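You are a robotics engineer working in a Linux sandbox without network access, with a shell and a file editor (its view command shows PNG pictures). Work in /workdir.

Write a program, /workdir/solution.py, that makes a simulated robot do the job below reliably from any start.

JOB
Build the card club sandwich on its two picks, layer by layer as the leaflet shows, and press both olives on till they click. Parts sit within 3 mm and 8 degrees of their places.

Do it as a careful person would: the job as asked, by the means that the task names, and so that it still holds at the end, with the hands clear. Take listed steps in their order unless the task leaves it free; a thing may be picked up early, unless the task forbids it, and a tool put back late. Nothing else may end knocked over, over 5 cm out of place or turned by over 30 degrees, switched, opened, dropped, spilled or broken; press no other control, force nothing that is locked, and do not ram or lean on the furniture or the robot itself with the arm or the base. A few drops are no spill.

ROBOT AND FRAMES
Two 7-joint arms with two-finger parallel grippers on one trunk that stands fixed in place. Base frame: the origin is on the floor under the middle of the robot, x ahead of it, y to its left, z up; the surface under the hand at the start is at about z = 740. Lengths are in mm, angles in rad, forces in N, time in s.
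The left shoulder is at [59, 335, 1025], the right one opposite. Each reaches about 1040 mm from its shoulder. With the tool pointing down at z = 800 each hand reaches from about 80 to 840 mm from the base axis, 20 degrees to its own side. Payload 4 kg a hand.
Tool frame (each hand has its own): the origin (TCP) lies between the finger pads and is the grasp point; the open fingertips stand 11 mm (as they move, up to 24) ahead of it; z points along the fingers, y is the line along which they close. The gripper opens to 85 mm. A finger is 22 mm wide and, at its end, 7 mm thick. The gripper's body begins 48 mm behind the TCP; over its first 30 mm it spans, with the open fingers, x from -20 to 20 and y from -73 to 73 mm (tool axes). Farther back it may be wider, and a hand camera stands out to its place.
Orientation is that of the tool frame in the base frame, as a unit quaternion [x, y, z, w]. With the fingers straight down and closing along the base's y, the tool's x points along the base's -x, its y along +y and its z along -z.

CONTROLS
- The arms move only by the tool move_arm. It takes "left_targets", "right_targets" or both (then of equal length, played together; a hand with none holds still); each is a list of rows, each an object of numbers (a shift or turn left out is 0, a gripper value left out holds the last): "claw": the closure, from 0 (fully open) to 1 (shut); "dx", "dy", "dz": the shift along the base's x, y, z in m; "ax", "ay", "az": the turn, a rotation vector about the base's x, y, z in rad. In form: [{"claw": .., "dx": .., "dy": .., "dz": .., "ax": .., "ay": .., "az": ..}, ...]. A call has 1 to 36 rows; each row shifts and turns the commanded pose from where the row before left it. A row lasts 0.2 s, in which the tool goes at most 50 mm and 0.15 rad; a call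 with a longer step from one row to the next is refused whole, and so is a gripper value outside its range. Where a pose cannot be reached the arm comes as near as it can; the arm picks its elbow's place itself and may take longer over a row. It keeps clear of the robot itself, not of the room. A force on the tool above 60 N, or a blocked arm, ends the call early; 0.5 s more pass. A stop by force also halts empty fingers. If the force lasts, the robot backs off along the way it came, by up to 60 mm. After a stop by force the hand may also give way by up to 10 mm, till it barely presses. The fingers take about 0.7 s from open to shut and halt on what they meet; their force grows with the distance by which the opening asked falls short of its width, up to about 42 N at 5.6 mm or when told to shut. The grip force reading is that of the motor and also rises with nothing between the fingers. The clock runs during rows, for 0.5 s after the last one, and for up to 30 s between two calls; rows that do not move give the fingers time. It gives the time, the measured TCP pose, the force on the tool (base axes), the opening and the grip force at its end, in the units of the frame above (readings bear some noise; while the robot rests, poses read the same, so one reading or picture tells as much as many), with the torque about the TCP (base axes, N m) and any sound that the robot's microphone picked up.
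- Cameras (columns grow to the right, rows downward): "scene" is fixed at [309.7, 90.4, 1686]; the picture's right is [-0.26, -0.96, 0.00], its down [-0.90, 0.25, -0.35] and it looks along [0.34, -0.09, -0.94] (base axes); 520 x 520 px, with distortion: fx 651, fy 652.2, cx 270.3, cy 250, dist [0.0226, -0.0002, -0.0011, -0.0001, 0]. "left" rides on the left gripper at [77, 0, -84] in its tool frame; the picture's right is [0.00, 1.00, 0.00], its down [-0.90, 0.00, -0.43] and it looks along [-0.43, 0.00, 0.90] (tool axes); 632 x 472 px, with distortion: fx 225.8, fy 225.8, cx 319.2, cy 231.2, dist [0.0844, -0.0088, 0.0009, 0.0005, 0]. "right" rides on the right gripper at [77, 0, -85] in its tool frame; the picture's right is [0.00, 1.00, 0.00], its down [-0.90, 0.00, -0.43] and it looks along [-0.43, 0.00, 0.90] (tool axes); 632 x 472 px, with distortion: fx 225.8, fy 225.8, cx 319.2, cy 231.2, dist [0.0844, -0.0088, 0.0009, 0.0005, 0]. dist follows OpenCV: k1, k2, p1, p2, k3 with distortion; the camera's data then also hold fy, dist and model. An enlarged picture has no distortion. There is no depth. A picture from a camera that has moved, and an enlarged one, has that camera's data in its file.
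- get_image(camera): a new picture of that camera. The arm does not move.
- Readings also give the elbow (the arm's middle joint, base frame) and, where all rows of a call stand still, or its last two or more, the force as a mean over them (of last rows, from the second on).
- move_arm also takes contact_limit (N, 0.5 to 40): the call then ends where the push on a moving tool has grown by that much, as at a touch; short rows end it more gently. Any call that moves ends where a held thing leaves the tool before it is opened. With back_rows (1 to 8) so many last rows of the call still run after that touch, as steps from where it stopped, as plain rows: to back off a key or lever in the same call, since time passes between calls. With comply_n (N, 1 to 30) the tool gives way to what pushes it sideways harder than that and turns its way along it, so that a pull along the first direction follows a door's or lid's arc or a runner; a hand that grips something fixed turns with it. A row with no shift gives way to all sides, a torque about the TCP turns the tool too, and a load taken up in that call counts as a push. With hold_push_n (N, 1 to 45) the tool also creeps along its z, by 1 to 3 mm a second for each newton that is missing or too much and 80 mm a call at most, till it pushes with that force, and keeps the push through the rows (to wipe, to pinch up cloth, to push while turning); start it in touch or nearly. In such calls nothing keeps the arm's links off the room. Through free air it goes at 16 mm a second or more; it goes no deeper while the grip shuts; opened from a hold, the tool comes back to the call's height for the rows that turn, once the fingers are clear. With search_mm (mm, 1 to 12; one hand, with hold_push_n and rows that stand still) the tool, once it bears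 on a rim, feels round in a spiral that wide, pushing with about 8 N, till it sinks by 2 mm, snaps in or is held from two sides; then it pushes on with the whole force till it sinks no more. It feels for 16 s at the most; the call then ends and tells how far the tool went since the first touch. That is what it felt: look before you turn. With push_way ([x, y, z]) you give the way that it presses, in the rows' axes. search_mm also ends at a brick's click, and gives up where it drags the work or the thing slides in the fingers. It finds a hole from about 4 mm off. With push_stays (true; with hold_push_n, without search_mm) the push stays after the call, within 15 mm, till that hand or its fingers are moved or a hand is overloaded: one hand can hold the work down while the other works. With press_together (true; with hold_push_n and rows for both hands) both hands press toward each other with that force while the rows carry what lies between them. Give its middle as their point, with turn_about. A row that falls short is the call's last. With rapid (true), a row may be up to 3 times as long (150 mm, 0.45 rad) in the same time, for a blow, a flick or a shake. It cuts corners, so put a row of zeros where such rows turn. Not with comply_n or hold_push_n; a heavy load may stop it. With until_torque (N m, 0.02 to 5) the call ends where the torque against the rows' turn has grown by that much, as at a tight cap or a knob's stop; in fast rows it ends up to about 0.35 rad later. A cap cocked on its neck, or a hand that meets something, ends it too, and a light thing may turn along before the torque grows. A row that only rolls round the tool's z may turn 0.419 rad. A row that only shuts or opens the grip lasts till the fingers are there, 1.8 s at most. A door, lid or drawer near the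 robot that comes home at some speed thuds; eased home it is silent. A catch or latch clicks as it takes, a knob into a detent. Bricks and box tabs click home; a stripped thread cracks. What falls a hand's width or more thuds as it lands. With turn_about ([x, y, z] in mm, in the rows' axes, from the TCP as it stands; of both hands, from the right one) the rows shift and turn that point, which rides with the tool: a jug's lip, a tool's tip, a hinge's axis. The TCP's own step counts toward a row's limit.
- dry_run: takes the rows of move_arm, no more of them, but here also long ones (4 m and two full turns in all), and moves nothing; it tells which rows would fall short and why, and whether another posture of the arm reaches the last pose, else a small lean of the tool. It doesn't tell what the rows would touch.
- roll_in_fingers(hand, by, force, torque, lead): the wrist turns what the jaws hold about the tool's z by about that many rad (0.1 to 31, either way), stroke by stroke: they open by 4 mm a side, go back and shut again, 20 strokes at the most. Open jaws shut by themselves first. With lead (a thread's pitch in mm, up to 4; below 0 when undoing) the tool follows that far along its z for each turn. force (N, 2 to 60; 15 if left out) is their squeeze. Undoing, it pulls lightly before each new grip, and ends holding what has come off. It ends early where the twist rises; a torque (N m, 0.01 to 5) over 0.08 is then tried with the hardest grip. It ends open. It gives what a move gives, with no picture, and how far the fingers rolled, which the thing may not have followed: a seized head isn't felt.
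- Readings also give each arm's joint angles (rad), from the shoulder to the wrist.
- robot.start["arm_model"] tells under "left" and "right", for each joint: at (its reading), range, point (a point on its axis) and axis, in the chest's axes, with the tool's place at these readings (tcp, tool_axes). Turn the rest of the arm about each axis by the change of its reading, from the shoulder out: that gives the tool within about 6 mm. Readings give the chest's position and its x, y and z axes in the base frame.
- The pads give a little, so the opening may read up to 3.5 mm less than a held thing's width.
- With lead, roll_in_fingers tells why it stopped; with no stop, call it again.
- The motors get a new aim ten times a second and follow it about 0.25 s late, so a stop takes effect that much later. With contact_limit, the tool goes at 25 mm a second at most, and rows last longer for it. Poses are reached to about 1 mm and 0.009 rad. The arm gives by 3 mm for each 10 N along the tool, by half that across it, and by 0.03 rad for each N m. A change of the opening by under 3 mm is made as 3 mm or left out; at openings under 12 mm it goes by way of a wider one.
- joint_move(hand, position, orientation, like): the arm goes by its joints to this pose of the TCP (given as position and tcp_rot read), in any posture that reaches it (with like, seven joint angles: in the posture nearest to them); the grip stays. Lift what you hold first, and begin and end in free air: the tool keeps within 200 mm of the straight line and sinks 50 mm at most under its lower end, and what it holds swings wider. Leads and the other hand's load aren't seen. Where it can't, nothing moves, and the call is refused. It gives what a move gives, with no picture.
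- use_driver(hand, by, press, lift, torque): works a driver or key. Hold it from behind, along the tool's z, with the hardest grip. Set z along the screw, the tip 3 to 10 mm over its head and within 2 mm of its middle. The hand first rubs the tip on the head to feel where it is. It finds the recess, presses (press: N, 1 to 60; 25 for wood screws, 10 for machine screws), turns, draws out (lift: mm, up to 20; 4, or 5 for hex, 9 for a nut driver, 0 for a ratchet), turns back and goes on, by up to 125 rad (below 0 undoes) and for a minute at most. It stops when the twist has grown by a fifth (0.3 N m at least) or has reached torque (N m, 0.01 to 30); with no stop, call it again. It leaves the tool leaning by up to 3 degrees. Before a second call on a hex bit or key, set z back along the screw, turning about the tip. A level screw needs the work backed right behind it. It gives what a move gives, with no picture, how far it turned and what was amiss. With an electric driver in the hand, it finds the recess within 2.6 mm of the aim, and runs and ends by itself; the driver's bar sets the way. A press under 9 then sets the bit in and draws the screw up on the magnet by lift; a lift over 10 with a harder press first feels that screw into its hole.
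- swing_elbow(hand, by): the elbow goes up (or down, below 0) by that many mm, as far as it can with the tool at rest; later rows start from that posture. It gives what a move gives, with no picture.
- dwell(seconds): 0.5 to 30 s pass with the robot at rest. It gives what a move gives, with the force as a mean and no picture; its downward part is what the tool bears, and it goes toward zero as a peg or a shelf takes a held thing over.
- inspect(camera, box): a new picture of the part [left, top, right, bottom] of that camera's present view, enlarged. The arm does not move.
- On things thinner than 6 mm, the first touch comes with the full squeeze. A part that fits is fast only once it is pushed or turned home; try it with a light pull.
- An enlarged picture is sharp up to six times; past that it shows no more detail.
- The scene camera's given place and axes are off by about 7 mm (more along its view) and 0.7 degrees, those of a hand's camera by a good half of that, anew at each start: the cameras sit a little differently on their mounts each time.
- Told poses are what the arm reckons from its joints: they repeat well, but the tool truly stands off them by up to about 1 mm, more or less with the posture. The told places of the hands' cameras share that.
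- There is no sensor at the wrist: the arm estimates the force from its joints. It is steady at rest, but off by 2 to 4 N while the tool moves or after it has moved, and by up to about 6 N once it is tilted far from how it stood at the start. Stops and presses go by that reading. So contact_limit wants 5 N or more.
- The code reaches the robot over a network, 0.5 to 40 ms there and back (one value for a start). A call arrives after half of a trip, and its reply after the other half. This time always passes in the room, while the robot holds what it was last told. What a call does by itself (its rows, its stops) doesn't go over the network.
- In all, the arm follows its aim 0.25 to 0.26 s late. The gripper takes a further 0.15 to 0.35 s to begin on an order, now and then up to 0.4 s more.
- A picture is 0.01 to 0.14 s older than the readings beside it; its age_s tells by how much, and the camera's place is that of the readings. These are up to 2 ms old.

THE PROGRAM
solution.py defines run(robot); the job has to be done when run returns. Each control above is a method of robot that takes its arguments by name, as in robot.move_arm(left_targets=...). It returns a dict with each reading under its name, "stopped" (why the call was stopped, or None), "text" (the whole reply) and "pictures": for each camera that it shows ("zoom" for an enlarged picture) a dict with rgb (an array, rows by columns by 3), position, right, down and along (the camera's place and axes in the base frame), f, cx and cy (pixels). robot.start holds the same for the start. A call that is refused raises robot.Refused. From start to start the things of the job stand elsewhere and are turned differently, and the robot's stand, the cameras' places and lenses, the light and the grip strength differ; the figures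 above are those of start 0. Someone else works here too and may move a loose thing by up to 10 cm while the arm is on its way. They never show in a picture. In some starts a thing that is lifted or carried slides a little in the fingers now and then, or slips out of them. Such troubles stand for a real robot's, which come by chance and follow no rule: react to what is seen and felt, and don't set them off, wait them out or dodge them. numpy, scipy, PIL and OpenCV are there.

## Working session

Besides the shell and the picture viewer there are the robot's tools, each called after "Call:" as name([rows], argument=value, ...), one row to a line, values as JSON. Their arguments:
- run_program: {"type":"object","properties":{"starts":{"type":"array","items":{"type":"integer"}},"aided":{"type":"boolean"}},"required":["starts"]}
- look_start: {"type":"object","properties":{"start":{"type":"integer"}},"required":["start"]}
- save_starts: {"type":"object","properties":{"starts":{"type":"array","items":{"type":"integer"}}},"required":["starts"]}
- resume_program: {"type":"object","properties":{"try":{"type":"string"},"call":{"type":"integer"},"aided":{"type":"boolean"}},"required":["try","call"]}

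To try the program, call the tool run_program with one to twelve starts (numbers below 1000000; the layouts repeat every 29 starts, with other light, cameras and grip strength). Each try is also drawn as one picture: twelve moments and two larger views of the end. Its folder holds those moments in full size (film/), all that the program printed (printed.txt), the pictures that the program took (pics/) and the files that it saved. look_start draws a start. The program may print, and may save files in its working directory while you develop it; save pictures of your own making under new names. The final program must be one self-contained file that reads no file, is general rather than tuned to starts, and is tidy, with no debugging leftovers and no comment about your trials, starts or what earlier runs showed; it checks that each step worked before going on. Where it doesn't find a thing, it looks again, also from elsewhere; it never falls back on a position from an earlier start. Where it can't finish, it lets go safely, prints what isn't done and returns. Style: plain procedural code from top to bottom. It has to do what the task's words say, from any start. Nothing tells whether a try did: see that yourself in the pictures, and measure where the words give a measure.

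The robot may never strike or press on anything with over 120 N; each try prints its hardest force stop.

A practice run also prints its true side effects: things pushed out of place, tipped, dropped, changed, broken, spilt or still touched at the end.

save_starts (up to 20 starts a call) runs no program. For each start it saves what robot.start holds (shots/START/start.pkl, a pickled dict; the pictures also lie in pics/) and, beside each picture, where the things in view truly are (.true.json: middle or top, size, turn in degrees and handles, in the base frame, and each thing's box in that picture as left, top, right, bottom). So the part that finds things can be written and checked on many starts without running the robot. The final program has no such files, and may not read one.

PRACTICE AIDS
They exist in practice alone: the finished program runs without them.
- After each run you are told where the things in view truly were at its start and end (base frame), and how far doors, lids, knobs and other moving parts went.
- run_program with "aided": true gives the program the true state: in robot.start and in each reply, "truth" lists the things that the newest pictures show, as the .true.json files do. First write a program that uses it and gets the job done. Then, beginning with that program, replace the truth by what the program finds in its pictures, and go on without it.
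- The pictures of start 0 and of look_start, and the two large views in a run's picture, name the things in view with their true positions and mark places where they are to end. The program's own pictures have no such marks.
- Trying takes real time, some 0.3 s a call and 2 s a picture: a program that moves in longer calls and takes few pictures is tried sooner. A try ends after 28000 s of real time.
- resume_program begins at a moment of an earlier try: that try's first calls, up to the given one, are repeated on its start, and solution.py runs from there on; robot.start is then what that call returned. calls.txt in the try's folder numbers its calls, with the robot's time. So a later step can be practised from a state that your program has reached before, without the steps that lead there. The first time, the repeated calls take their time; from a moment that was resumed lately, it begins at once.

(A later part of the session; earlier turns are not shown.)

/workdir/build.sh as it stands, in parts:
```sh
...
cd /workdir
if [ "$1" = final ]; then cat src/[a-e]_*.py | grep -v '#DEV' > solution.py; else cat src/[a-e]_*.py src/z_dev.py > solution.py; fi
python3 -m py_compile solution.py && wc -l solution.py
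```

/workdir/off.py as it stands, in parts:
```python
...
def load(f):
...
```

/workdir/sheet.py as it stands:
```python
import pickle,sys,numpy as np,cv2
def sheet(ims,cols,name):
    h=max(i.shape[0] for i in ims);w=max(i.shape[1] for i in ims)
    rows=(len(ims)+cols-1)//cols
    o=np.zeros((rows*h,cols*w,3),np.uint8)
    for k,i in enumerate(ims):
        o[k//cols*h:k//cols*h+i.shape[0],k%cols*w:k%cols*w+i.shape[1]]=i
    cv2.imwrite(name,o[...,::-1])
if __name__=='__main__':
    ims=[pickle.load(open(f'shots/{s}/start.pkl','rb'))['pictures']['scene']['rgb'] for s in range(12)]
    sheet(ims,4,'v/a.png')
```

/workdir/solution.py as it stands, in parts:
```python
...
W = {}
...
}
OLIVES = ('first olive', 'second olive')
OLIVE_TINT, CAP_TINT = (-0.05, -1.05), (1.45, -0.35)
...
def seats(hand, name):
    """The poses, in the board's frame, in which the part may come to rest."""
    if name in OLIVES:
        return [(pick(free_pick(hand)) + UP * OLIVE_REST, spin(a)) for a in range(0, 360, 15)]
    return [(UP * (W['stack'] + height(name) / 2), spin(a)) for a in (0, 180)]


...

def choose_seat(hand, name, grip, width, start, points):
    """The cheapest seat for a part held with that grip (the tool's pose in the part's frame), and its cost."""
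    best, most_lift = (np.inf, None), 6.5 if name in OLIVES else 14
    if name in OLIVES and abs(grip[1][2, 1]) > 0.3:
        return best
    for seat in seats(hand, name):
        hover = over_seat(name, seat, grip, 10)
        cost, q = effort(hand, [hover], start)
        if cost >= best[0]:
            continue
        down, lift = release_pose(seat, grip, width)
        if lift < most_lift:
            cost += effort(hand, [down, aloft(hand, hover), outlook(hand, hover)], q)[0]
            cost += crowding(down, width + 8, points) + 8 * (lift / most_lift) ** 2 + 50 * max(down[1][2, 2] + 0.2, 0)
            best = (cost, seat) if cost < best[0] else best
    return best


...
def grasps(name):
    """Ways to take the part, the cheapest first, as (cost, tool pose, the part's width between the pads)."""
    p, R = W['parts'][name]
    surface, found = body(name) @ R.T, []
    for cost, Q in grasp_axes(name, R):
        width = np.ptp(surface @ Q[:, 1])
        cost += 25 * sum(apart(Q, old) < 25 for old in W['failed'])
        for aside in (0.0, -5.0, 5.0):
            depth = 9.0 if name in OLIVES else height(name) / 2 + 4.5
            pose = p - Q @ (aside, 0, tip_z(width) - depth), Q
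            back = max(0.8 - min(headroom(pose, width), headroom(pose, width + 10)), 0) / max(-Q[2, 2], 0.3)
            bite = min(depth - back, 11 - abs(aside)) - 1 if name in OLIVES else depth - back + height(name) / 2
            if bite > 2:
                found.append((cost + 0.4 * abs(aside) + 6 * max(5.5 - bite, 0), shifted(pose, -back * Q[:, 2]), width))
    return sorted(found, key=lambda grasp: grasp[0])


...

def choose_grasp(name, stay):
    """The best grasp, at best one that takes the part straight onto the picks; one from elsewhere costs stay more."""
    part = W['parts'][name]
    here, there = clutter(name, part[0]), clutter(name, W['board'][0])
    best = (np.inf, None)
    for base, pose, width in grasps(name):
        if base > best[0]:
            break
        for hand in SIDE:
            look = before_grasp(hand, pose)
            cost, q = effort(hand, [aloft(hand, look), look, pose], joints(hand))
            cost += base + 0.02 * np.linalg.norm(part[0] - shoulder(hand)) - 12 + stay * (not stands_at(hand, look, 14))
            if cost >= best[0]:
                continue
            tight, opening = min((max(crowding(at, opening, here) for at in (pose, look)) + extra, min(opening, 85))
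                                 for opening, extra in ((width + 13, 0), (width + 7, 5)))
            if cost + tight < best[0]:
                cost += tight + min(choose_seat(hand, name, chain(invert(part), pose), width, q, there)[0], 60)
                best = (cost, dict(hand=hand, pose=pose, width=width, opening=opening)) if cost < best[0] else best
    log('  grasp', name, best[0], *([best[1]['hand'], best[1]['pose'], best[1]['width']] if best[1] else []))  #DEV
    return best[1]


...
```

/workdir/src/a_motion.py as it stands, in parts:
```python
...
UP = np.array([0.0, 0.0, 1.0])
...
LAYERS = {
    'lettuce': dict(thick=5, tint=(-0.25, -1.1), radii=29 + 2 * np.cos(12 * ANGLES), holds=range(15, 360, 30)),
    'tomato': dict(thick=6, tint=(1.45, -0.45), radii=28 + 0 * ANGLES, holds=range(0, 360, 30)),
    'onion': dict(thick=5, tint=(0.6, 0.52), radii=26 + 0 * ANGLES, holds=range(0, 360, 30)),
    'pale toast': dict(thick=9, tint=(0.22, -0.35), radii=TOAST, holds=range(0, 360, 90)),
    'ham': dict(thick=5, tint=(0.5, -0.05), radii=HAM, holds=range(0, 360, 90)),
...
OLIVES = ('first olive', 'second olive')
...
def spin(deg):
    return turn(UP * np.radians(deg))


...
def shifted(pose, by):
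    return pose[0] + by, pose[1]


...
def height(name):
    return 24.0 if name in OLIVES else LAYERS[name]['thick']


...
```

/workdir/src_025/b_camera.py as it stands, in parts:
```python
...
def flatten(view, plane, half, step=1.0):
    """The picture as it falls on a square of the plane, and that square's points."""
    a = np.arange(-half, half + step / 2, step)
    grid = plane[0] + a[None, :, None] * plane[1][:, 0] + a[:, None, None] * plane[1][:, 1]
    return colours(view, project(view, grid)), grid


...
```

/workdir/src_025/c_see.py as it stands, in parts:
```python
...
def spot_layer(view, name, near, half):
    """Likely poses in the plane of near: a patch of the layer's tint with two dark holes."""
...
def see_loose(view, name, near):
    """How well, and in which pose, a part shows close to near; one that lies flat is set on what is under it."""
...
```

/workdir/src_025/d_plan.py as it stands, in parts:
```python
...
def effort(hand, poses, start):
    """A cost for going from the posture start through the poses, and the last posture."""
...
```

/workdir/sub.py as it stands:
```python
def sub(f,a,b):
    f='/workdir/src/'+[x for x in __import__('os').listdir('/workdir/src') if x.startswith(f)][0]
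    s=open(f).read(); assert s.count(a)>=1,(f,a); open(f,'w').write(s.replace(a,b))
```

```bash
cd /workdir; cat off.py | head -40; cat > t17.py <<'E'
import pickle,sys,numpy as np,cv2
src=open('solution.py').read()
for label,s in (('now',src),('7',src.replace("for aside in (0.0, -5.0, 5.0):","for aside in (0.0, -5.0, 5.0, -7.5, 7.5):"))):
    g={}; exec(s,g)
    for f in ('runs/028_start108161/v075_take.pkl','runs/028_start108161/v079_take.pkl'):
        v=pickle.load(open(f,'rb')); W=g['W']; W.clear(); W.update(v['W']); W['echo']=1
        print(label,f,W['tray'][0],W['parts'].get('second olive')[0],len(W['failed']))
        W['failed']=[]
        import time;t=time.time()
        g['choose_grasp']('second olive',0); print(time.time()-t)
E
python3 t17.py
```

```text
import pickle,glob,sys,os
exec(''.join(open(f).read() for f in sorted(glob.glob('/workdir/src/*.py'))))
from sheet import sheet
def load(f):
    v=pickle.load(open(f,'rb'))
    if 'W' in v:
        W.clear();W.update(v.pop('W'));v['rgb']=cv2.imdecode(v['rgb'],1)
    else:
        W.setdefault('fix',{})[v['hand']]=v['fix'];v['fingers']=hand_corners(v['tool'],v['gap'])[:7]
    W['echo']=True
    v['rgb']=cv2.GaussianBlur(v['rgb'].astype(np.float32),(0,0),0.9)
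    return v
def show(vs,cols=3,sc=0.75):
    ims=[]
    for v in vs:
        i=cv2.resize(v.get('overlay',v['rgb']).astype(np.uint8),None,fx=sc,fy=sc,interpolation=cv2.INTER_AREA)
        cv2.putText(i,v['name'],(3,12),0,0.4,(255,255,0),1);ims.append(i)
    sheet(ims,cols,'v/a.png')
now runs/028_start108161/v075_take.pkl [645.37372761  72.88267378 745.        ] [793.73493926 -54.33104012 748.93370997] 0
  grasp second olive 213.98 right [794.2, -54.4, 766.4] yaw -5.0 z [0.26, -0.02, -0.97] 25.15
0.16246438026428223
now runs/028_start108161/v079_take.pkl [643.35788808  72.89568329 745.        ] [793.23462167 -53.57290894 748.999995  ] 1
  grasp second olive 95.14 right [793.8, -53.6, 766.4] yaw 178.2 z [0.26, -0.01, -0.97] 25.15
0.168656587600708
7 runs/028_start108161/v075_take.pkl [645.37372761  72.88267378 745.        ] [793.73493926 -54.33104012 748.93370997] 0
  grasp second olive 117.32 right [796.8, -54.6, 766.4] yaw -5.0 z [0.26, -0.02, -0.97] 25.15
0.28853654861450195
7 runs/028_start108161/v079_take.pkl [643.35788808  72.89568329 745.        ] [793.23462167 -53.57290894 748.999995  ] 1
  grasp second olive 95.14 right [793.8, -53.6, 766.4] yaw 178.2 z [0.26, -0.01, -0.97] 25.15
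0.301868200302124
```

```bash
cd /workdir; ls shots | head -40 | tr '\n' ' '; ls shots/0 shots/0/pics start0 start0/pics; python3 - <<'E'
import json,glob
f=sorted(glob.glob('shots/0/pics/*scene*.true.json'))[0]
d=json.load(open(f))
for e in (d if isinstance(d,list) else d.get('things',d)): print(json.dumps(e)[:400])
E
ls v | head -50
```

```text
0 1 10 11 12 13 14 15 16 17 18 19 2 20 21 22 23 24 25 26 27 28 29 3 30 31 32 33 34 35 36 37 38 39 4 5 6 7 8 9 shots/0:
pics
start.pkl

shots/0/pics:
000_left.json
000_left.png
000_left.true.json
000_right.json
000_right.png
000_right.true.json
000_scene.json
000_scene.png
000_scene.true.json

start0:
pics

start0/pics:
000_left.json
000_left.png
000_right.json
000_right.png
000_scene.json
000_scene.png
{"name": "sandwich board with two picks", "centre": [683.0, -49.0, 788.0], "size": [150.0, 115.0, 86.0], "yaw": -147.0, "tilt": 0, "foot_top_z": [745.0, 831.0], "box": [235, 169, 347, 273]}
{"name": "card lettuce leaf", "centre": [705.0, -290.0, 755.0], "size": [62.0, 62.0, 5.0], "yaw": -82.0, "tilt": 0, "foot_top_z": [753.0, 758.0], "box": [411, 152, 451, 190]}
{"name": "card tomato round", "centre": [600.0, 110.0, 756.0], "size": [56.0, 56.0, 6.0], "yaw": -102.0, "tilt": 0, "foot_top_z": [753.0, 759.0], "box": [185, 276, 223, 313]}
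{"name": "card onion round", "centre": [600.0, -190.0, 755.0], "size": [52.0, 52.0, 5.0], "yaw": -75.0, "tilt": 0, "foot_top_z": [753.0, 758.0], "box": [376, 229, 410, 262]}
{"name": "pale card toast", "centre": [705.0, 210.0, 757.0], "size": [58.0, 58.0, 9.0], "yaw": -96.0, "tilt": 0, "foot_top_z": [753.0, 762.0], "box": [104, 226, 146, 267]}
{"name": "thick card ham", "centre": [600.0, -290.0, 755.0], "size": [60.0, 57.0, 5.0], "yaw": -80.0, "tilt": 0, "foot_top_z": [753.0, 758.0], "box": [441, 210, 477, 250]}
{"name": "thick card cheese", "centre": [705.0, 110.0, 755.0], "size": [67.0, 67.0, 5.0], "yaw": -104.0, "tilt": 0, "foot_top_z": [753.0, 758.0], "box": [167, 211, 210, 253]}
{"name": "seeded card toast", "centre": [600.0, 210.0, 757.0], "size": [58.0, 58.0, 9.0], "yaw": -85.0, "tilt": 0, "foot_top_z": [753.0, 762.0], "box": [115, 289, 162, 334]}
{"name": "wooden olive", "centre": [710.0, -165.0, 757.0], "size": [18.0, 18.0, 24.0], "yaw": 90.0, "tilt": 0, "foot_top_z": [745.0, 769.0], "box": [350, 180, 362, 193]}
{"name": "wooden olive", "centre": [803.0, -197.0, 749.0], "size": [18.0, 18.0, 24.0], "yaw": -150.0, "tilt": 90, "foot_top_z": [740.0, 758.0], "box": [349, 127, 364, 142]}
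{"name": "sandwich project tray", "centre": [645.0, -40.0, 748.0], "size": [660.0, 280.0, 16.0], "yaw": -90.0, "tilt": 0, "foot_top_z": [740.0, 756.0], "box": [66, 119, 524, 388]}
a.png
b.png
fix_13_left.pkl
fix_19_left.pkl
fix_19_right.pkl
fix_4_left.pkl
fix_4_right.pkl
fix_5_left.pkl
fix_5_right.pkl
```

View /workdir/start0/pics/000_scene.png

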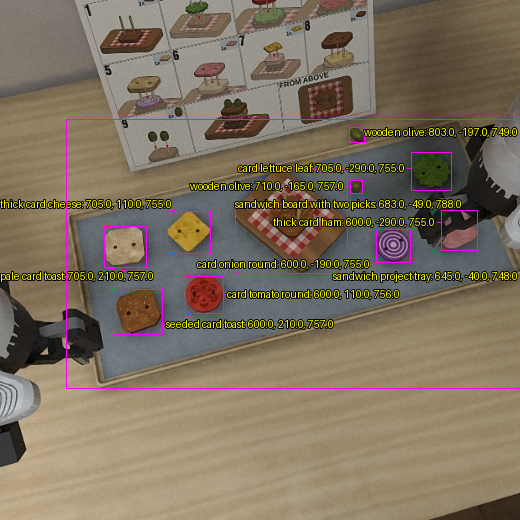

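```bash
cd /workdir; cat > t18.py <<'E'
exec(open('off.py').read())
d='runs/028_start90222/'
L=open(d+'trace.txt').read().split('\n')
ims=[];cur=None;seen=set()
for l in L:
    if l.startswith('== '): cur=l[3:].rsplit(' ',1)[0]
    if l.startswith('  view') and l.endswith('_take') and cur in LAYERS and cur not in seen:
        seen.add(cur); v=load(d+l.split()[1]+'.pkl'); W['echo']=True
        q,pose=see_loose(v,cur,W['parts'][cur])
        im=flatten(v,shifted(pose,UP*height(cur)/2),37,0.3)[0]
        im=(255*(im/255)**0.8).astype(np.uint8)
        ims+= [im, im[::-1,::-1].copy()]
ims=ims[0::2]+ims[1::2]
sheet(ims,7,'v/a.png')
E
python3 t18.py >/dev/null; python3 -c "
import cv2;print(cv2.imread('/workdir/v/a.png').shape)"
```

```text
(496, 1736, 3)
```

View /workdir/v/a.png

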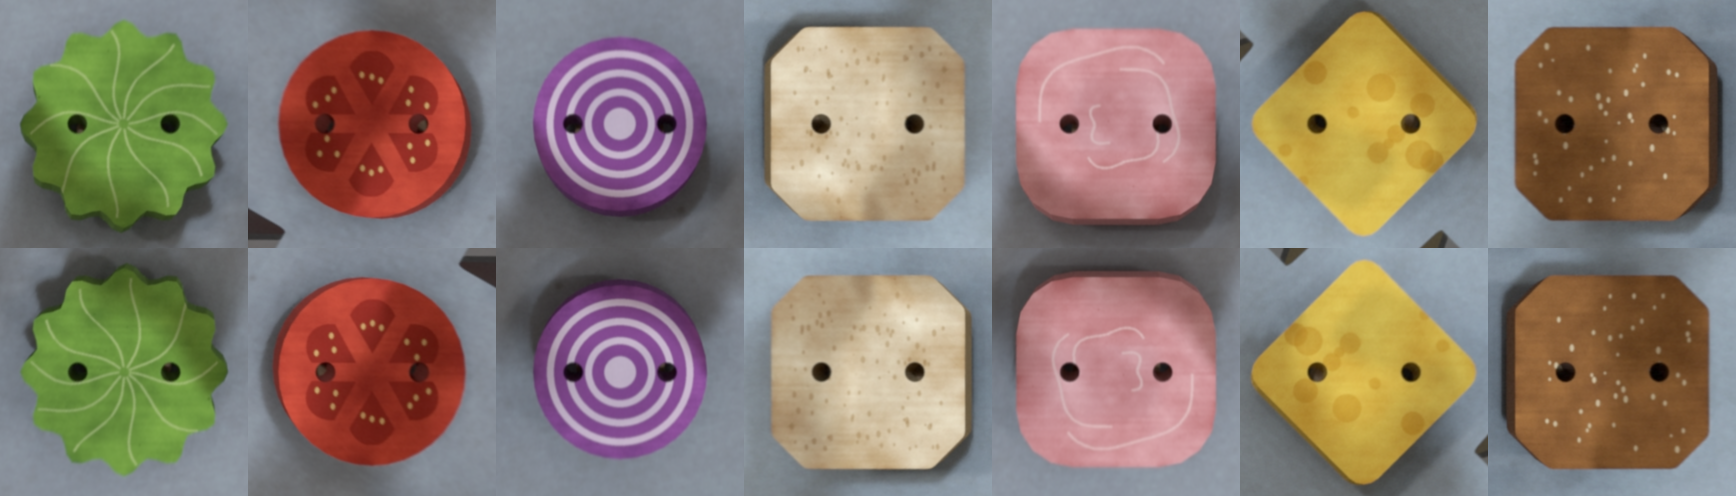

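```bash
cd /workdir; cat > t19.py <<'E'
import pickle,glob,json,numpy as np,re,sys
src=open('solution.py').read()
G={}
for label,s in (('free',src),('exact',src.replace("for a in (0, 180)]","for a in (0,)]"))):
    g={}; exec(s,g); g['log']=lambda *a:None; G[label]=g
done={}
for d in sorted(glob.glob('runs/02[2-5]_*')):
    n=int(d.split('start')[1])
    if n%29 in done: continue
    done[n%29]=d
for lay,d in sorted(done.items()):
    fs=sorted(glob.glob(d+'/v*_take.pkl'))
    tr=json.load(open(glob.glob('shots/%d/pics/000_scene.true.json'%lay)[0]))
    tb=[e for e in tr if 'board' in e['name']][0]
    out=[]
    for label,g in G.items():
        W=g['W']; W.clear(); W.update(pickle.load(open(fs[0],'rb'))['W']); W['failed']=[]
        row=[]
        for name in g['LAYERS']:
            if name not in W['parts']: row.append('?'); continue
            p,R=W['parts'][name]
            if R[1,0]>0: W['parts'][name]=p,R@g['spin'](180)
            plan=g['choose_grasp'](name,0)
            grip=g['chain'](g['invert'](W['parts'][name]),plan['pose'])
            q=g['posture'](plan['hand'],plan['pose'])
            c,seat=g['choose_seat'](plan['hand'],name,grip,plan['width'],q,g['clutter'](name,W['board'][0]))
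            tilt=np.degrees(np.arcsin(-plan['pose'][1][2,0]))
            row.append('%s%+3.0f:%3.0f'%(plan['hand'][0],tilt,min(c,999)))
            del W['parts'][name]; W['stack']+=g['height'](name)
        out.append(' '.join(row))
    print(lay,'true',tb['yaw'],'seen %.0f'%g['bearing'](W['board'][1][:,0]),np.round(W['board'][0][:2]));print('    ',out[0]);print('    ',out[1])
E
python3 t19.py
```

```text
Traceback (most recent call last):
  File "/workdir/t19.py", line 14, in <module>
    tb=[e for e in tr if 'board' in e['name']][0]
                                    ~^^^^^^^^
TypeError: string indices must be integers, not 'str'
```

```bash
cd /workdir; sed -i "s/    tb=\[e for e in tr if/    tr=tr if isinstance(tr,list) else tr['things']\n    tb=[e for e in tr if/" t19.py; python3 t19.py
```

```text
0 true -147.0 seen -147 [684. -48.]
     r -0:  4 r -1:  3 r -1:  4 l -8:  4 r -0:  4 l-10:  3 l -8:  5
     r -0:  4 r -1:  3 r -1:  4 l -8:  4 r -0:  4 l-10:  3 l -8:  5
1 true -63.0 seen -63 [678.  16.]
     r -8:  3 l -1:  5 r -9:  3 l +0:  5 r -8:  3 l -8:  3 l +0:  5
     r -8:  3 l -1:  5 r -9:  3 l +0:  5 r -8:  3 l -8:  3 l +0:  5
2 true -90.0 seen -90 [695.  11.]
     r -8:  3 l -8:  3 r -8:  3 l -8:  3 r -8:  4 l -8:  1 l -7:  2
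     r -8:  3 l -8:  3 r -8:  3 l -8:  3 r -8:  4 l -8:  1 l -7:  2
3 true -19.0 seen -19 [674. -40.]
     r -0:  2 r -0:  3 r -0:  2 l -8:  4 r -0:  2 l -9:  3 l -8:  4
     r -0:  2 r -1:  3 r -0:  2 l -8:  4 r -0:  2 l -8:  6 l -8:  4
4 true 132.0 seen 133 [ 663. -145.]
     r -0:  2 r -1:  3 r -0:  2 l-16:  5 r -0:  2 r -7:  2 r +1:  1
     r -0:  5 r -1:  3 r -0:  5 l-16:  6 r -0:  5 r -7:  3 r +1:  2
5 true -90.0 seen -90 [645.  11.]
     r +0:  2 l -0:  2 r -0:  2 l +0:  2 r -0:  2 l +0:  2 l -0:  2
     r +0:  2 l -0:  2 r -0:  2 l +0:  2 r -0:  2 l +0:  2 l -0:  2
6 true -100.0 seen -102 [ 703. -186.]
     r +0:  3 r -1:  2 r -0:  3 r-16:  4 r -0:  3 r -8:  3 r -0:  2
     r +0:  3 r -1:  2 r -0:  3 r-16:  4 r -0:  3 r -8:  3 r -0:  2
7 true 83.0 seen 84 [677. -64.]
     r -0:  2 r -1:  2 r -0:  3 l -8:  6 r -1:  3 l -8:  5 l -7:  5
     r -0:  4 r -1:  5 r -0:  4 l +8: 10 r -1:  4 l -8:  7 l -9:  7
8 true -16.0 seen -18 [680. -57.]
     r -0:  2 r -0:  2 r -1:  2 l -8:  5 r +0:  2 l -7:  5 l -4:  4
     r -0:  2 r -1:  3 r -1:  2 l -8:  5 r +0:  2 l -8:  5 l -4:  4
9 true 77.0 seen 77 [674.   6.]
     r -0:  7 l -0:  6 r +0:  7 l +0:  5 r -0:  8 l -0:  5 l +1:  5
     r -0: 11 l +1:  8 r -0: 11 l +0:  8 r -0: 11 l +1:  8 l -1:  7
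10 true -13.0 seen -13 [653. -16.]
     r -0:  3 l -1:  4 r -1:  3 l +0:  4 r +0:  2 l +1:  3 l +1:  3
     r -0:  3 l -1:  5 r -1:  3 l +0:  5 r +0:  2 l -2:  4 l +4:  3
11 true -90.0 seen -90 [693.  -9.]
     r -8:  3 l -8:  3 r -9:  3 l -8:  3 r -8:  3 l-10:  2 l-10:  1
     r -8:  3 l -8:  3 r -9:  3 l -8:  3 r -8:  3 l-10:  2 l-10:  1
12 true 89.0 seen 90 [623. -20.]
     r -0:  2 l -1:  2 r -1:  2 l -0:  2 r -0:  2 l -0:  2 l -0:  2
     r -0:  4 l -1:  4 r -1:  4 l -0:  4 r -0:  4 l -0:  4 l -0:  5
13 true -90.0 seen -90 [646. -39.]
     r +0:  2 l -1:  5 r -1:  2 l +0:  5 r -0:  2 l -2:  4 l +1:  4
     r +0:  2 l -1:  5 r -1:  2 l +0:  5 r -0:  2 l -2:  4 l +1:  4
14 true -90.0 seen -90 [647. -57.]
     r +0:  2 r -1:  2 r -0:  2 l +0:  8 r -0:  2 l-10:  1 l -7:  1
     r +0:  2 r -1:  2 r -0:  2 l +0:  8 r -0:  2 l-10:  1 l -7:  1
15 true -91.0 seen -91 [694.   6.]
     r -8:  3 l -8:  3 r -9:  3 l -8:  3 r -8:  3 l-10:  1 l -8:  2
     r -8:  3 l -8:  3 r -9:  3 l -8:  3 r -8:  3 l-10:  1 l -8:  2
16 true 6.0 seen 7 [627. -17.]
     r -0:  2 l -1:  2 r -1:  2 l +0:  2 r +0:  2 l -0:  2 l -0:  2
     r -0:  2 l -1:  3 r -1:  2 l +0:  4 r +0:  2 l -0:  3 l -0:  3
17 true -90.0 seen -90 [694.  -6.]
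     r -8:  3 l -9:  3 r -9:  3 l -8:  3 r -8:  3 l -8:  1 l -8:  3
     r -8:  3 l -9:  3 r -9:  3 l -8:  3 r -8:  3 l -8:  1 l -8:  3
18 true 176.0 seen 175 [673. -31.]
     r +0:  2 r -0:  3 r -0:  3 l -8:  4 r +0:  2 l -8:  2 l -4:  2
     r -0:  4 r -0:  3 r -1:  4 l -8:  3 r +0:  4 l -8:  2 l+12:  2
20 true -90.0 seen -90 [644.  60.]
     r +0:  8 l -1:  2 l -0:  2 l +0:  2 r +0:  9 l -0:  2 l +1:  1
     r +0:  8 l -1:  2 l -0:  2 l +0:  2 r +0:  9 l -0:  2 l +1:  1
21 true 175.0 seen 175 [ 616. -130.]
     r +0:  2 r -0:  3 r -1:  2 l -8:  5 r +0:  2 r -8:  3 r -1:  3
     r +0:  4 r -0:  3 r -1:  4 l -8:  7 r +0:  4 r -8:  3 r -1:  3
22 true -89.0 seen -89 [648. -65.]
     r -0:  3 r -1:  3 r -0:  3 l -8:  4 r -1:  3 l -8:  4 l -8:  4
     r -0:  3 r -1:  3 r -0:  3 l -8:  4 r -1:  3 l -8:  4 l -8:  4
23 true -15.0 seen -16 [ 632. -119.]
     r -0:  2 r -0:  2 r -1:  2 l -8:  5 r -0:  2 r -8:  2 r -1:  2
     r -0:  2 r +0:  2 r -1:  2 l -8:  5 r -0:  2 r -8:  2 r -1:  2
24 true -135.0 seen -135 [635. -45.]
     r +0:  3 l -1:  4 r -1:  3 l +0:  3 r +0:  3 l -0:  3 l +1:  3
     r +0:  3 l -1:  4 r -1:  3 l +0:  3 r +0:  3 l -0:  3 l +1:  3
26 true -90.0 seen -89 [ 644. -139.]
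     r +0:  3 r -1:  3 r -0:  3 l-16:  5 r -0:  3 r -8:  4 r +1:  1
     r +0:  3 r -1:  3 r -0:  3 l-16:  5 r -0:  3 r -8:  4 r +1:  1
27 true 164.0 seen 164 [ 652. -159.]
     r -0:  2 r -0:  3 r -1:  2 l-16:  6 r -0:  2 r -8:  3 r -4:  2
     r -0:  4 r -0:  3 r -1:  3 l-16:  5 r -0:  4 r -8:  3 r -4:  2
28 true -90.0 seen -89 [643. -38.]
     r -0:  3 l -1:  5 r -1:  3 l +0:  4 r -1:  3 l -0:  4 l +1:  3
     r -0:  3 l -1:  5 r -1:  3 l +0:  4 r -1:  3 l -0:  4 l +1:  3
```

```bash
cd /workdir; rm -rf src_028; cp -r src src_028; python3 - <<'E'
from sub import sub
sub('e_', "    return [pose for p, half in levels for pose in spot_layer(view, name, (p, np.eye(3)), half)]",
          "    return [pose for p, half in levels for pose in spot_layer(view, name, (p, W['tray'][1] @ spin(-90)), half)]")
sub('d_', '''    """The poses, in the board's frame, in which the part may come to rest."""''',
          '''    """The poses, in the board's frame, in which the part may come to rest; a layer also fits half turned."""''')
sub('d_', """        cost, q = effort(hand, [hover], start)
        if cost >= best[0]:""", """        cost, q = effort(hand, [hover], start)
        cost += 25 * (name in LAYERS and seat[1][0, 0] < 0)
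        if cost >= best[0]:""")
sub('d_', "        for aside in (0.0, -5.0, 5.0):", "        for aside in (0, -5, 5, -7.5, 7.5) if name in OLIVES else (0, -5, 5):")
E
./build.sh; diff -r src src_028; grep -n "home = " src/e_job.py
```

```text
1370 solution.py
diff -r src/d_plan.py src_028/d_plan.py
62c62
<     """The poses, in the board's frame, in which the part may come to rest; a layer also fits half turned."""
---
>     """The poses, in the board's frame, in which the part may come to rest."""
96d95
<         cost += 25 * (name in LAYERS and seat[1][0, 0] < 0)
130c129
<         for aside in (0, -5, 5, -7.5, 7.5) if name in OLIVES else (0, -5, 5):
---
>         for aside in (0.0, -5.0, 5.0):
diff -r src/e_job.py src_028/e_job.py
72c72
<     return [pose for p, half in levels for pose in spot_layer(view, name, (p, W['tray'][1] @ spin(-90)), half)]
---
>     return [pose for p, half in levels for pose in spot_layer(view, name, (p, np.eye(3)), half)]
84:        home = chain(W['board'], seats(hand, name)[0])
```

```bash
cd /workdir; python3 - <<'E'
import random,glob
used={int(d.split('start')[1]) for d in glob.glob('runs/*start*')}
random.seed(2912)
out=[]
for lay in (7,9,12,4,18,21,27,20,19,25,16,20):
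    while True:
        n=random.randrange(100,34000)*29+lay
        if n not in used: out.append(n); break
print(out)
E
```

```text
[88428, 324084, 735278, 519568, 36181, 895773, 588814, 204963, 630160, 109674, 625633, 144034]
```

Call:
run_program(starts=[88428,324084,735278,519568,36181,895773,588814,204963,630160,109674,625633,144034])

```text
start 88428: the program ran to its end; ended at 533 s after 268 calls; force stops 0; side effects: none; picture: runs/029_start88428/film.png
truly, at the start (base frame, mm): sandwich board with two picks middle [618.0, -59.0, 788.0], turned 83.0 degrees; card lettuce leaf middle [705.0, -290.0, 755.0], turned -82.0 degrees; card tomato round middle [600.0, 110.0, 756.0], turned -102.0 degrees; card onion round middle [600.0, -190.0, 755.0], turned -75.0 degrees; pale card toast middle [705.0, 210.0, 757.0], turned -96.0 degrees; thick card ham middle [600.0, -290.0, 755.0], turned -80.0 degrees; thick card cheese middle [705.0, 110.0, 755.0], turned -104.0 degrees; seeded card toast middle [600.0, 210.0, 757.0], turned -85.0 degrees; wooden olive middle [766.0, -174.0, 754.0], turned 136.0 degrees; wooden olive middle [722.0, -222.0, 754.0], turned -105.0 degrees; sandwich project tray middle [645.0, -40.0, 748.0], turned -90.0 degrees
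truly, at the end (base frame, mm): sandwich board with two picks middle [619.0, -59.0, 788.0], turned 83.0 degrees; card lettuce leaf middle [620.0, -59.0, 774.0], turned 83.0 degrees; card tomato round middle [619.0, -58.0, 780.0], turned 83.0 degrees; card onion round middle [619.0, -59.0, 785.0], turned 83.0 degrees; pale card toast middle [619.0, -59.0, 792.0], turned 82.0 degrees; thick card ham middle [619.0, -58.0, 799.0], turned 82.0 degrees; thick card cheese middle [619.0, -59.0, 804.0], turned 83.0 degrees; seeded card toast middle [619.0, -58.0, 811.0], turned 83.0 degrees; wooden olive middle [621.0, -45.0, 830.0], turned 144.0 degrees; wooden olive middle [617.0, -73.0, 830.0], turned -67.0 degrees
The sandwich is built and both olives have clicked.

start 324084: the program ran to its end; ended at 522 s after 277 calls; force stops 0; side effects: none; picture: runs/029_start324084/film.png
truly, at the start (base frame, mm): sandwich board with two picks middle [674.0, 5.0, 788.0], turned 77.0 degrees; card lettuce leaf middle [705.0, -240.0, 755.0], turned -82.0 degrees; card tomato round middle [600.0, 160.0, 756.0], turned -102.0 degrees; card onion round middle [600.0, -140.0, 755.0], turned -75.0 degrees; pale card toast middle [705.0, 260.0, 757.0], turned -96.0 degrees; thick card ham middle [600.0, -240.0, 755.0], turned -80.0 degrees; thick card cheese middle [705.0, 160.0, 755.0], turned -104.0 degrees; seeded card toast middle [600.0, 260.0, 757.0], turned -85.0 degrees; wooden olive middle [803.0, -76.0, 749.0], turned 75.0 degrees; wooden olive middle [710.0, -170.0, 757.0], turned 90.0 degrees; sandwich project tray middle [645.0, 10.0, 748.0], turned -90.0 degrees
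truly, at the end (base frame, mm): sandwich board with two picks middle [673.0, 5.0, 788.0], turned 77.0 degrees; card lettuce leaf middle [674.0, 6.0, 774.0], turned 76.0 degrees; card tomato round middle [673.0, 5.0, 780.0], turned 77.0 degrees; card onion round middle [674.0, 6.0, 785.0], turned 77.0 degrees; pale card toast middle [673.0, 5.0, 792.0], turned 77.0 degrees; thick card ham middle [674.0, 6.0, 799.0], turned -103.0 degrees; thick card cheese middle [673.0, 6.0, 804.0], turned 76.0 degrees; seeded card toast middle [673.0, 5.0, 811.0], turned 76.0 degrees; wooden olive middle [670.0, -8.0, 830.0], turned 62.0 degrees; wooden olive middle [677.0, 19.0, 830.0], turned 121.0 degrees
The sandwich is built and both olives have clicked.

start 735278: the program ran to its end; ended at 504 s after 262 calls; force stops 0; side effects: none; picture: runs/029_start735278/film.png
truly, at the start (base frame, mm): sandwich board with two picks middle [624.0, -22.0, 788.0], turned 89.0 degrees; card lettuce leaf middle [705.0, -290.0, 755.0], turned -82.0 degrees; card tomato round middle [600.0, 110.0, 756.0], turned -102.0 degrees; card onion round middle [600.0, -190.0, 755.0], turned -75.0 degrees; pale card toast middle [705.0, 210.0, 757.0], turned -96.0 degrees; thick card ham middle [600.0, -290.0, 755.0], turned -80.0 degrees; thick card cheese middle [705.0, 110.0, 755.0], turned -104.0 degrees; seeded card toast middle [600.0, 210.0, 757.0], turned -85.0 degrees; wooden olive middle [803.0, -163.0, 749.0], turned 169.0 degrees; wooden olive middle [743.0, -160.0, 754.0], turned 62.0 degrees; sandwich project tray middle [645.0, -40.0, 748.0], turned -90.0 degrees; club sandwich leaflet middle [927.0, -40.0, 873.0], turned -90.0 degrees
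truly, at the end (base frame, mm): sandwich board with two picks middle [626.0, -21.0, 788.0], turned 89.0 degrees; card lettuce leaf middle [627.0, -21.0, 774.0], turned 89.0 degrees; card tomato round middle [627.0, -21.0, 780.0], turned 89.0 degrees; card onion round middle [626.0, -21.0, 785.0], turned 90.0 degrees; pale card toast middle [626.0, -21.0, 792.0], turned 89.0 degrees; thick card ham middle [626.0, -21.0, 799.0], turned 89.0 degrees; thick card cheese middle [627.0, -21.0, 804.0], turned 89.0 degrees; seeded card toast middle [627.0, -21.0, 811.0], turned 89.0 degrees; wooden olive middle [626.0, -7.0, 830.0], turned -82.0 degrees; wooden olive middle [626.0, -35.0, 830.0], turned -94.0 degrees
The sandwich is built and both olives have clicked.

start 519568: the program ran to its end; ended at 477 s after 261 calls; force stops 0; side effects: none; picture: runs/029_start519568/film.png
truly, at the start (base frame, mm): sandwich board with two picks middle [663.0, -146.0, 788.0], turned 132.0 degrees; card lettuce leaf middle [705.0, -390.0, 755.0], turned -82.0 degrees; card tomato round middle [600.0, 10.0, 756.0], turned -102.0 degrees; card onion round middle [600.0, -290.0, 755.0], turned -75.0 degrees; pale card toast middle [705.0, 110.0, 757.0], turned -96.0 degrees; thick card ham middle [600.0, -390.0, 755.0], turned -80.0 degrees; thick card cheese middle [705.0, 10.0, 755.0], turned -104.0 degrees; seeded card toast middle [600.0, 110.0, 757.0], turned -85.0 degrees; wooden olive middle [726.0, -306.0, 754.0], turned 0.0 degrees; wooden olive middle [765.0, -324.0, 754.0], turned 135.0 degrees; sandwich project tray middle [645.0, -140.0, 748.0], turned -90.0 degrees
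truly, at the end (base frame, mm): sandwich board with two picks middle [665.0, -147.0, 788.0], turned 132.0 degrees; card lettuce leaf middle [665.0, -146.0, 774.0], turned 132.0 degrees; card tomato round middle [664.0, -147.0, 780.0], turned 132.0 degrees; card onion round middle [665.0, -146.0, 785.0], turned 132.0 degrees; pale card toast middle [665.0, -147.0, 792.0], turned 132.0 degrees; thick card ham middle [665.0, -147.0, 799.0], turned 132.0 degrees; thick card cheese middle [664.0, -147.0, 804.0], turned 133.0 degrees; seeded card toast middle [665.0, -147.0, 811.0], turned 133.0 degrees; wooden olive middle [674.0, -157.0, 830.0], turned -61.0 degrees; wooden olive middle [655.0, -136.0, 830.0], turned 133.0 degrees
The sandwich is built and both olives have clicked.

start 36181: the program ran to its end; ended at 579 s after 302 calls; force stops 0; side effects: none; picture: runs/029_start36181/film.png
truly, at the start (base frame, mm): sandwich board with two picks middle [671.0, -30.0, 788.0], turned 176.0 degrees; card lettuce leaf middle [705.0, -290.0, 755.0], turned -82.0 degrees; card tomato round middle [600.0, 110.0, 756.0], turned -102.0 degrees; card onion round middle [600.0, -190.0, 755.0], turned -75.0 degrees; pale card toast middle [705.0, 210.0, 757.0], turned -96.0 degrees; thick card ham middle [600.0, -290.0, 755.0], turned -80.0 degrees; thick card cheese middle [705.0, 110.0, 755.0], turned -104.0 degrees; seeded card toast middle [600.0, 210.0, 757.0], turned -85.0 degrees; wooden olive middle [804.0, -150.0, 749.0], turned 32.0 degrees; wooden olive middle [806.0, -246.0, 749.0], turned -56.0 degrees; sandwich project tray middle [645.0, -40.0, 748.0], turned -90.0 degrees
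truly, at the end (base frame, mm): sandwich board with two picks middle [669.0, -29.0, 788.0], turned 176.0 degrees; card lettuce leaf middle [669.0, -29.0, 774.0], turned 176.0 degrees; card tomato round middle [669.0, -29.0, 780.0], turned 177.0 degrees; card onion round middle [669.0, -29.0, 785.0], turned 177.0 degrees; pale card toast middle [669.0, -29.0, 792.0], turned 176.0 degrees; thick card ham middle [669.0, -29.0, 799.0], turned 175.0 degrees; thick card cheese middle [669.0, -29.0, 804.0], turned 175.0 degrees; seeded card toast middle [669.0, -29.0, 811.0], turned 176.0 degrees; wooden olive middle [655.0, -28.0, 830.0], turned 160.0 degrees; wooden olive middle [683.0, -30.0, 830.0], turned -170.0 degrees
The sandwich is built and both olives have clicked.

start 895773: the program ran to its end; ended at 518 s after 289 calls; force stops 0; side effects: none; picture: runs/029_start895773/film.png
truly, at the start (base frame, mm): sandwich board with two picks middle [617.0, -132.0, 788.0], turned 175.0 degrees; card lettuce leaf middle [705.0, -390.0, 755.0], turned -82.0 degrees; card tomato round middle [600.0, 10.0, 756.0], turned -102.0 degrees; card onion round middle [600.0, -290.0, 755.0], turned -75.0 degrees; pale card toast middle [705.0, 110.0, 757.0], turned -96.0 degrees; thick card ham middle [600.0, -390.0, 755.0], turned -80.0 degrees; thick card cheese middle [705.0, 10.0, 755.0], turned -104.0 degrees; seeded card toast middle [600.0, 110.0, 757.0], turned -85.0 degrees; wooden olive middle [801.0, -233.0, 749.0], turned -95.0 degrees; wooden olive middle [680.0, -257.0, 754.0], turned 79.0 degrees; sandwich project tray middle [645.0, -140.0, 748.0], turned -90.0 degrees
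truly, at the end (base frame, mm): sandwich board with two picks middle [619.0, -132.0, 788.0], turned 176.0 degrees; card lettuce leaf middle [619.0, -132.0, 774.0], turned 177.0 degrees; card tomato round middle [620.0, -132.0, 780.0], turned 176.0 degrees; card onion round middle [619.0, -132.0, 785.0], turned 176.0 degrees; pale card toast middle [619.0, -132.0, 792.0], turned 175.0 degrees; thick card ham middle [619.0, -132.0, 799.0], turned 175.0 degrees; thick card cheese middle [619.0, -132.0, 804.0], turned 176.0 degrees; seeded card toast middle [620.0, -132.0, 811.0], turned 176.0 degrees; wooden olive middle [633.0, -133.0, 830.0], turned -67.0 degrees; wooden olive middle [605.0, -131.0, 830.0], turned 113.0 degrees
The sandwich is built and both olives have clicked.

start 588814: the program ran to its end; ended at 490 s after 269 calls; force stops 0; side effects: none; picture: runs/029_start588814/film.png
truly, at the start (base frame, mm): sandwich board with two picks middle [648.0, -160.0, 788.0], turned 164.0 degrees; card lettuce leaf middle [705.0, -390.0, 755.0], turned -82.0 degrees; card tomato round middle [600.0, 10.0, 756.0], turned -102.0 degrees; card onion round middle [600.0, -290.0, 755.0], turned -75.0 degrees; pale card toast middle [705.0, 110.0, 757.0], turned -96.0 degrees; thick card ham middle [600.0, -390.0, 755.0], turned -80.0 degrees; thick card cheese middle [705.0, 10.0, 755.0], turned -104.0 degrees; seeded card toast middle [600.0, 110.0, 757.0], turned -85.0 degrees; wooden olive middle [761.0, -216.0, 754.0], turned 171.0 degrees; wooden olive middle [746.0, -328.0, 754.0], turned 150.0 degrees; sandwich project tray middle [645.0, -140.0, 748.0], turned -90.0 degrees; club sandwich leaflet middle [905.0, -176.0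, 873.0], turned -88.0 degrees
truly, at the end (base frame, mm): sandwich board with two picks middle [649.0, -160.0, 788.0], turned 164.0 degrees; card lettuce leaf middle [650.0, -160.0, 774.0], turned 164.0 degrees; card tomato round middle [650.0, -160.0, 780.0], turned 164.0 degrees; card onion round middle [649.0, -159.0, 785.0], turned 166.0 degrees; pale card toast middle [650.0, -159.0, 792.0], turned 164.0 degrees; thick card ham middle [649.0, -159.0, 799.0], turned 164.0 degrees; thick card cheese middle [650.0, -159.0, 804.0], turned 165.0 degrees; seeded card toast middle [649.0, -160.0, 811.0], turned 164.0 degrees; wooden olive middle [663.0, -163.0, 830.0], turned -58.0 degrees; wooden olive middle [636.0, -156.0, 830.0], turned 149.0 degrees
The sandwich is built and both olives have clicked.

start 204963: the program ran to its end; ended at 471 s after 285 calls; force stops 0; side effects: none; picture: runs/029_start204963/film.png
truly, at the start (base frame, mm): sandwich board with two picks middle [645.0, 60.0, 788.0], turned -90.0 degrees; card lettuce leaf middle [705.0, -190.0, 755.0], turned -82.0 degrees; card tomato round middle [600.0, 210.0, 756.0], turned -102.0 degrees; card onion round middle [600.0, -90.0, 755.0], turned -75.0 degrees; pale card toast middle [705.0, 310.0, 757.0], turned -96.0 degrees; thick card ham middle [600.0, -190.0, 755.0], turned -80.0 degrees; thick card cheese middle [705.0, 210.0, 755.0], turned -104.0 degrees; seeded card toast middle [600.0, 310.0, 757.0], turned -85.0 degrees; wooden olive middle [795.0, -54.0, 749.0], turned -93.0 degrees; wooden olive middle [743.0, -92.0, 754.0], turned -90.0 degrees; sandwich project tray middle [645.0, 60.0, 748.0], turned -90.0 degrees
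truly, at the end (base frame, mm): sandwich board with two picks middle [646.0, 60.0, 788.0], turned -90.0 degrees; card lettuce leaf middle [646.0, 60.0, 774.0], turned -90.0 degrees; card tomato round middle [646.0, 61.0, 780.0], turned -90.0 degrees; card onion round middle [646.0, 61.0, 785.0], turned -91.0 degrees; pale card toast middle [646.0, 60.0, 792.0], turned -90.0 degrees; thick card ham middle [646.0, 60.0, 799.0], turned -90.0 degrees; thick card cheese middle [646.0, 61.0, 804.0], turned -90.0 degrees; seeded card toast middle [646.0, 61.0, 811.0], turned -90.0 degrees; wooden olive middle [646.0, 46.0, 830.0], turned -56.0 degrees; wooden olive middle [646.0, 74.0, 830.0], turned 166.0 degrees
The sandwich is built and both olives have clicked.

start 630160: the program ran to its end; ended at 461 s after 268 calls; force stops 0; side effects: none; picture: runs/029_start630160/film.png
truly, at the start (base frame, mm): sandwich board with two picks middle [695.0, 60.0, 788.0], turned -90.0 degrees; card lettuce leaf middle [755.0, -190.0, 755.0], turned -82.0 degrees; card tomato round middle [650.0, 210.0, 756.0], turned -102.0 degrees; card onion round middle [650.0, -90.0, 755.0], turned -75.0 degrees; pale card toast middle [755.0, 310.0, 757.0], turned -96.0 degrees; thick card ham middle [650.0, -190.0, 755.0], turned -80.0 degrees; thick card cheese middle [755.0, 210.0, 755.0], turned -104.0 degrees; seeded card toast middle [650.0, 310.0, 757.0], turned -85.0 degrees; wooden olive middle [799.0, -31.0, 754.0], turned -55.0 degrees; wooden olive middle [718.0, -92.0, 754.0], turned 105.0 degrees; sandwich project tray middle [695.0, 60.0, 748.0], turned -90.0 degrees
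truly, at the end (base frame, mm): sandwich board with two picks middle [698.0, 61.0, 788.0], turned -91.0 degrees; card lettuce leaf middle [698.0, 61.0, 774.0], turned -92.0 degrees; card tomato round middle [698.0, 61.0, 780.0], turned -90.0 degrees; card onion round middle [698.0, 61.0, 785.0], turned -92.0 degrees; pale card toast middle [697.0, 61.0, 792.0], turned -91.0 degrees; thick card ham middle [698.0, 60.0, 799.0], turned -91.0 degrees; thick card cheese middle [698.0, 61.0, 804.0], turned -91.0 degrees; seeded card toast middle [698.0, 60.0, 811.0], turned -91.0 degrees; wooden olive middle [698.0, 75.0, 830.0], turned 172.0 degrees; wooden olive middle [698.0, 47.0, 830.0], turned 72.0 degrees
The sandwich is built and both olives have clicked.

start 109674: the program ran to its end; ended at 440 s after 262 calls; force stops 0; side effects: none; picture: runs/029_start109674/film.png
truly, at the start (base frame, mm): sandwich board with two picks middle [645.0, -40.0, 788.0], turned -90.0 degrees; card lettuce leaf middle [705.0, -290.0, 755.0], turned -82.0 degrees; card tomato round middle [600.0, 110.0, 756.0], turned -102.0 degrees; card onion round middle [600.0, -190.0, 755.0], turned -75.0 degrees; pale card toast middle [705.0, 210.0, 757.0], turned -96.0 degrees; thick card ham middle [600.0, -290.0, 755.0], turned -80.0 degrees; thick card cheese middle [705.0, 110.0, 755.0], turned -104.0 degrees; seeded card toast middle [600.0, 210.0, 757.0], turned -85.0 degrees; wooden olive middle [760.0, -163.0, 754.0], turned 28.0 degrees; wooden olive middle [763.0, -239.0, 754.0], turned -46.0 degrees; sandwich project tray middle [645.0, -40.0, 748.0], turned -90.0 degrees
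truly, at the end (base frame, mm): sandwich board with two picks middle [645.0, -39.0, 788.0], turned -90.0 degrees; card lettuce leaf middle [644.0, -39.0, 774.0], turned -91.0 degrees; card tomato round middle [644.0, -39.0, 780.0], turned -90.0 degrees; card onion round middle [644.0, -38.0, 785.0], turned -90.0 degrees; pale card toast middle [645.0, -39.0, 792.0], turned -90.0 degrees; thick card ham middle [644.0, -38.0, 799.0], turned -91.0 degrees; thick card cheese middle [645.0, -39.0, 804.0], turned -90.0 degrees; seeded card toast middle [645.0, -39.0, 811.0], turned -90.0 degrees; wooden olive middle [645.0, -53.0, 830.0], turned -82.0 degrees; wooden olive middle [645.0, -25.0, 830.0], turned 148.0 degrees
The sandwich is built and both olives have clicked.

start 625633: the program ran to its end; ended at 463 s after 261 calls; force stops 0; side effects: none; picture: runs/029_start625633/film.png
truly, at the start (base frame, mm): sandwich board with two picks middle [627.0, -18.0, 788.0], turned 6.0 degrees; card lettuce leaf middle [705.0, -240.0, 755.0], turned -82.0 degrees; card tomato round middle [600.0, 160.0, 756.0], turned -102.0 degrees; card onion round middle [600.0, -140.0, 755.0], turned -75.0 degrees; pale card toast middle [705.0, 260.0, 757.0], turned -96.0 degrees; thick card ham middle [600.0, -240.0, 755.0], turned -80.0 degrees; thick card cheese middle [705.0, 160.0, 755.0], turned -104.0 degrees; seeded card toast middle [600.0, 260.0, 757.0], turned -85.0 degrees; wooden olive middle [742.0, -135.0, 754.0], turned 101.0 degrees; wooden olive middle [710.0, -170.0, 757.0], turned 90.0 degrees; sandwich project tray middle [645.0, 10.0, 748.0], turned -90.0 degrees
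truly, at the end (base frame, mm): sandwich board with two picks middle [625.0, -19.0, 788.0], turned 5.0 degrees; card lettuce leaf middle [625.0, -19.0, 774.0], turned 5.0 degrees; card tomato round middle [626.0, -19.0, 780.0], turned 5.0 degrees; card onion round middle [625.0, -19.0, 785.0], turned 5.0 degrees; pale card toast middle [625.0, -19.0, 792.0], turned 5.0 degrees; thick card ham middle [625.0, -18.0, 799.0], turned 6.0 degrees; thick card cheese middle [625.0, -18.0, 804.0], turned 6.0 degrees; seeded card toast middle [625.0, -19.0, 811.0], turned 5.0 degrees; wooden olive middle [639.0, -17.0, 830.0], turned -173.0 degrees; wooden olive middle [611.0, -20.0, 830.0], turned 92.0 degrees
The sandwich is built and both olives have clicked.

start 144034: the program ran to its end; ended at 472 s after 284 calls; force stops 0; side effects: none; picture: runs/029_start144034/film.png
truly, at the start (base frame, mm): sandwich board with two picks middle [645.0, 60.0, 788.0], turned -90.0 degrees; card lettuce leaf middle [705.0, -190.0, 755.0], turned -82.0 degrees; card tomato round middle [600.0, 210.0, 756.0], turned -102.0 degrees; card onion round middle [600.0, -90.0, 755.0], turned -75.0 degrees; pale card toast middle [705.0, 310.0, 757.0], turned -96.0 degrees; thick card ham middle [600.0, -190.0, 755.0], turned -80.0 degrees; thick card cheese middle [705.0, 210.0, 755.0], turned -104.0 degrees; seeded card toast middle [600.0, 310.0, 757.0], turned -85.0 degrees; wooden olive middle [795.0, -54.0, 749.0], turned -93.0 degrees; wooden olive middle [743.0, -92.0, 754.0], turned -90.0 degrees; sandwich project tray middle [645.0, 60.0, 748.0], turned -90.0 degrees
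truly, at the end (base frame, mm): sandwich board with two picks middle [646.0, 60.0, 788.0], turned -90.0 degrees; card lettuce leaf middle [646.0, 60.0, 774.0], turned -90.0 degrees; card tomato round middle [646.0, 60.0, 780.0], turned -90.0 degrees; card onion round middle [646.0, 60.0, 785.0], turned -91.0 degrees; pale card toast middle [646.0, 60.0, 792.0], turned -91.0 degrees; thick card ham middle [646.0, 60.0, 799.0], turned -90.0 degrees; thick card cheese middle [646.0, 60.0, 804.0], turned -90.0 degrees; seeded card toast middle [646.0, 60.0, 811.0], turned -90.0 degrees; wooden olive middle [646.0, 46.0, 830.0], turned -88.0 degrees; wooden olive middle [646.0, 74.0, 830.0], turned 162.0 degrees
The sandwich is built and both olives have clicked.
```

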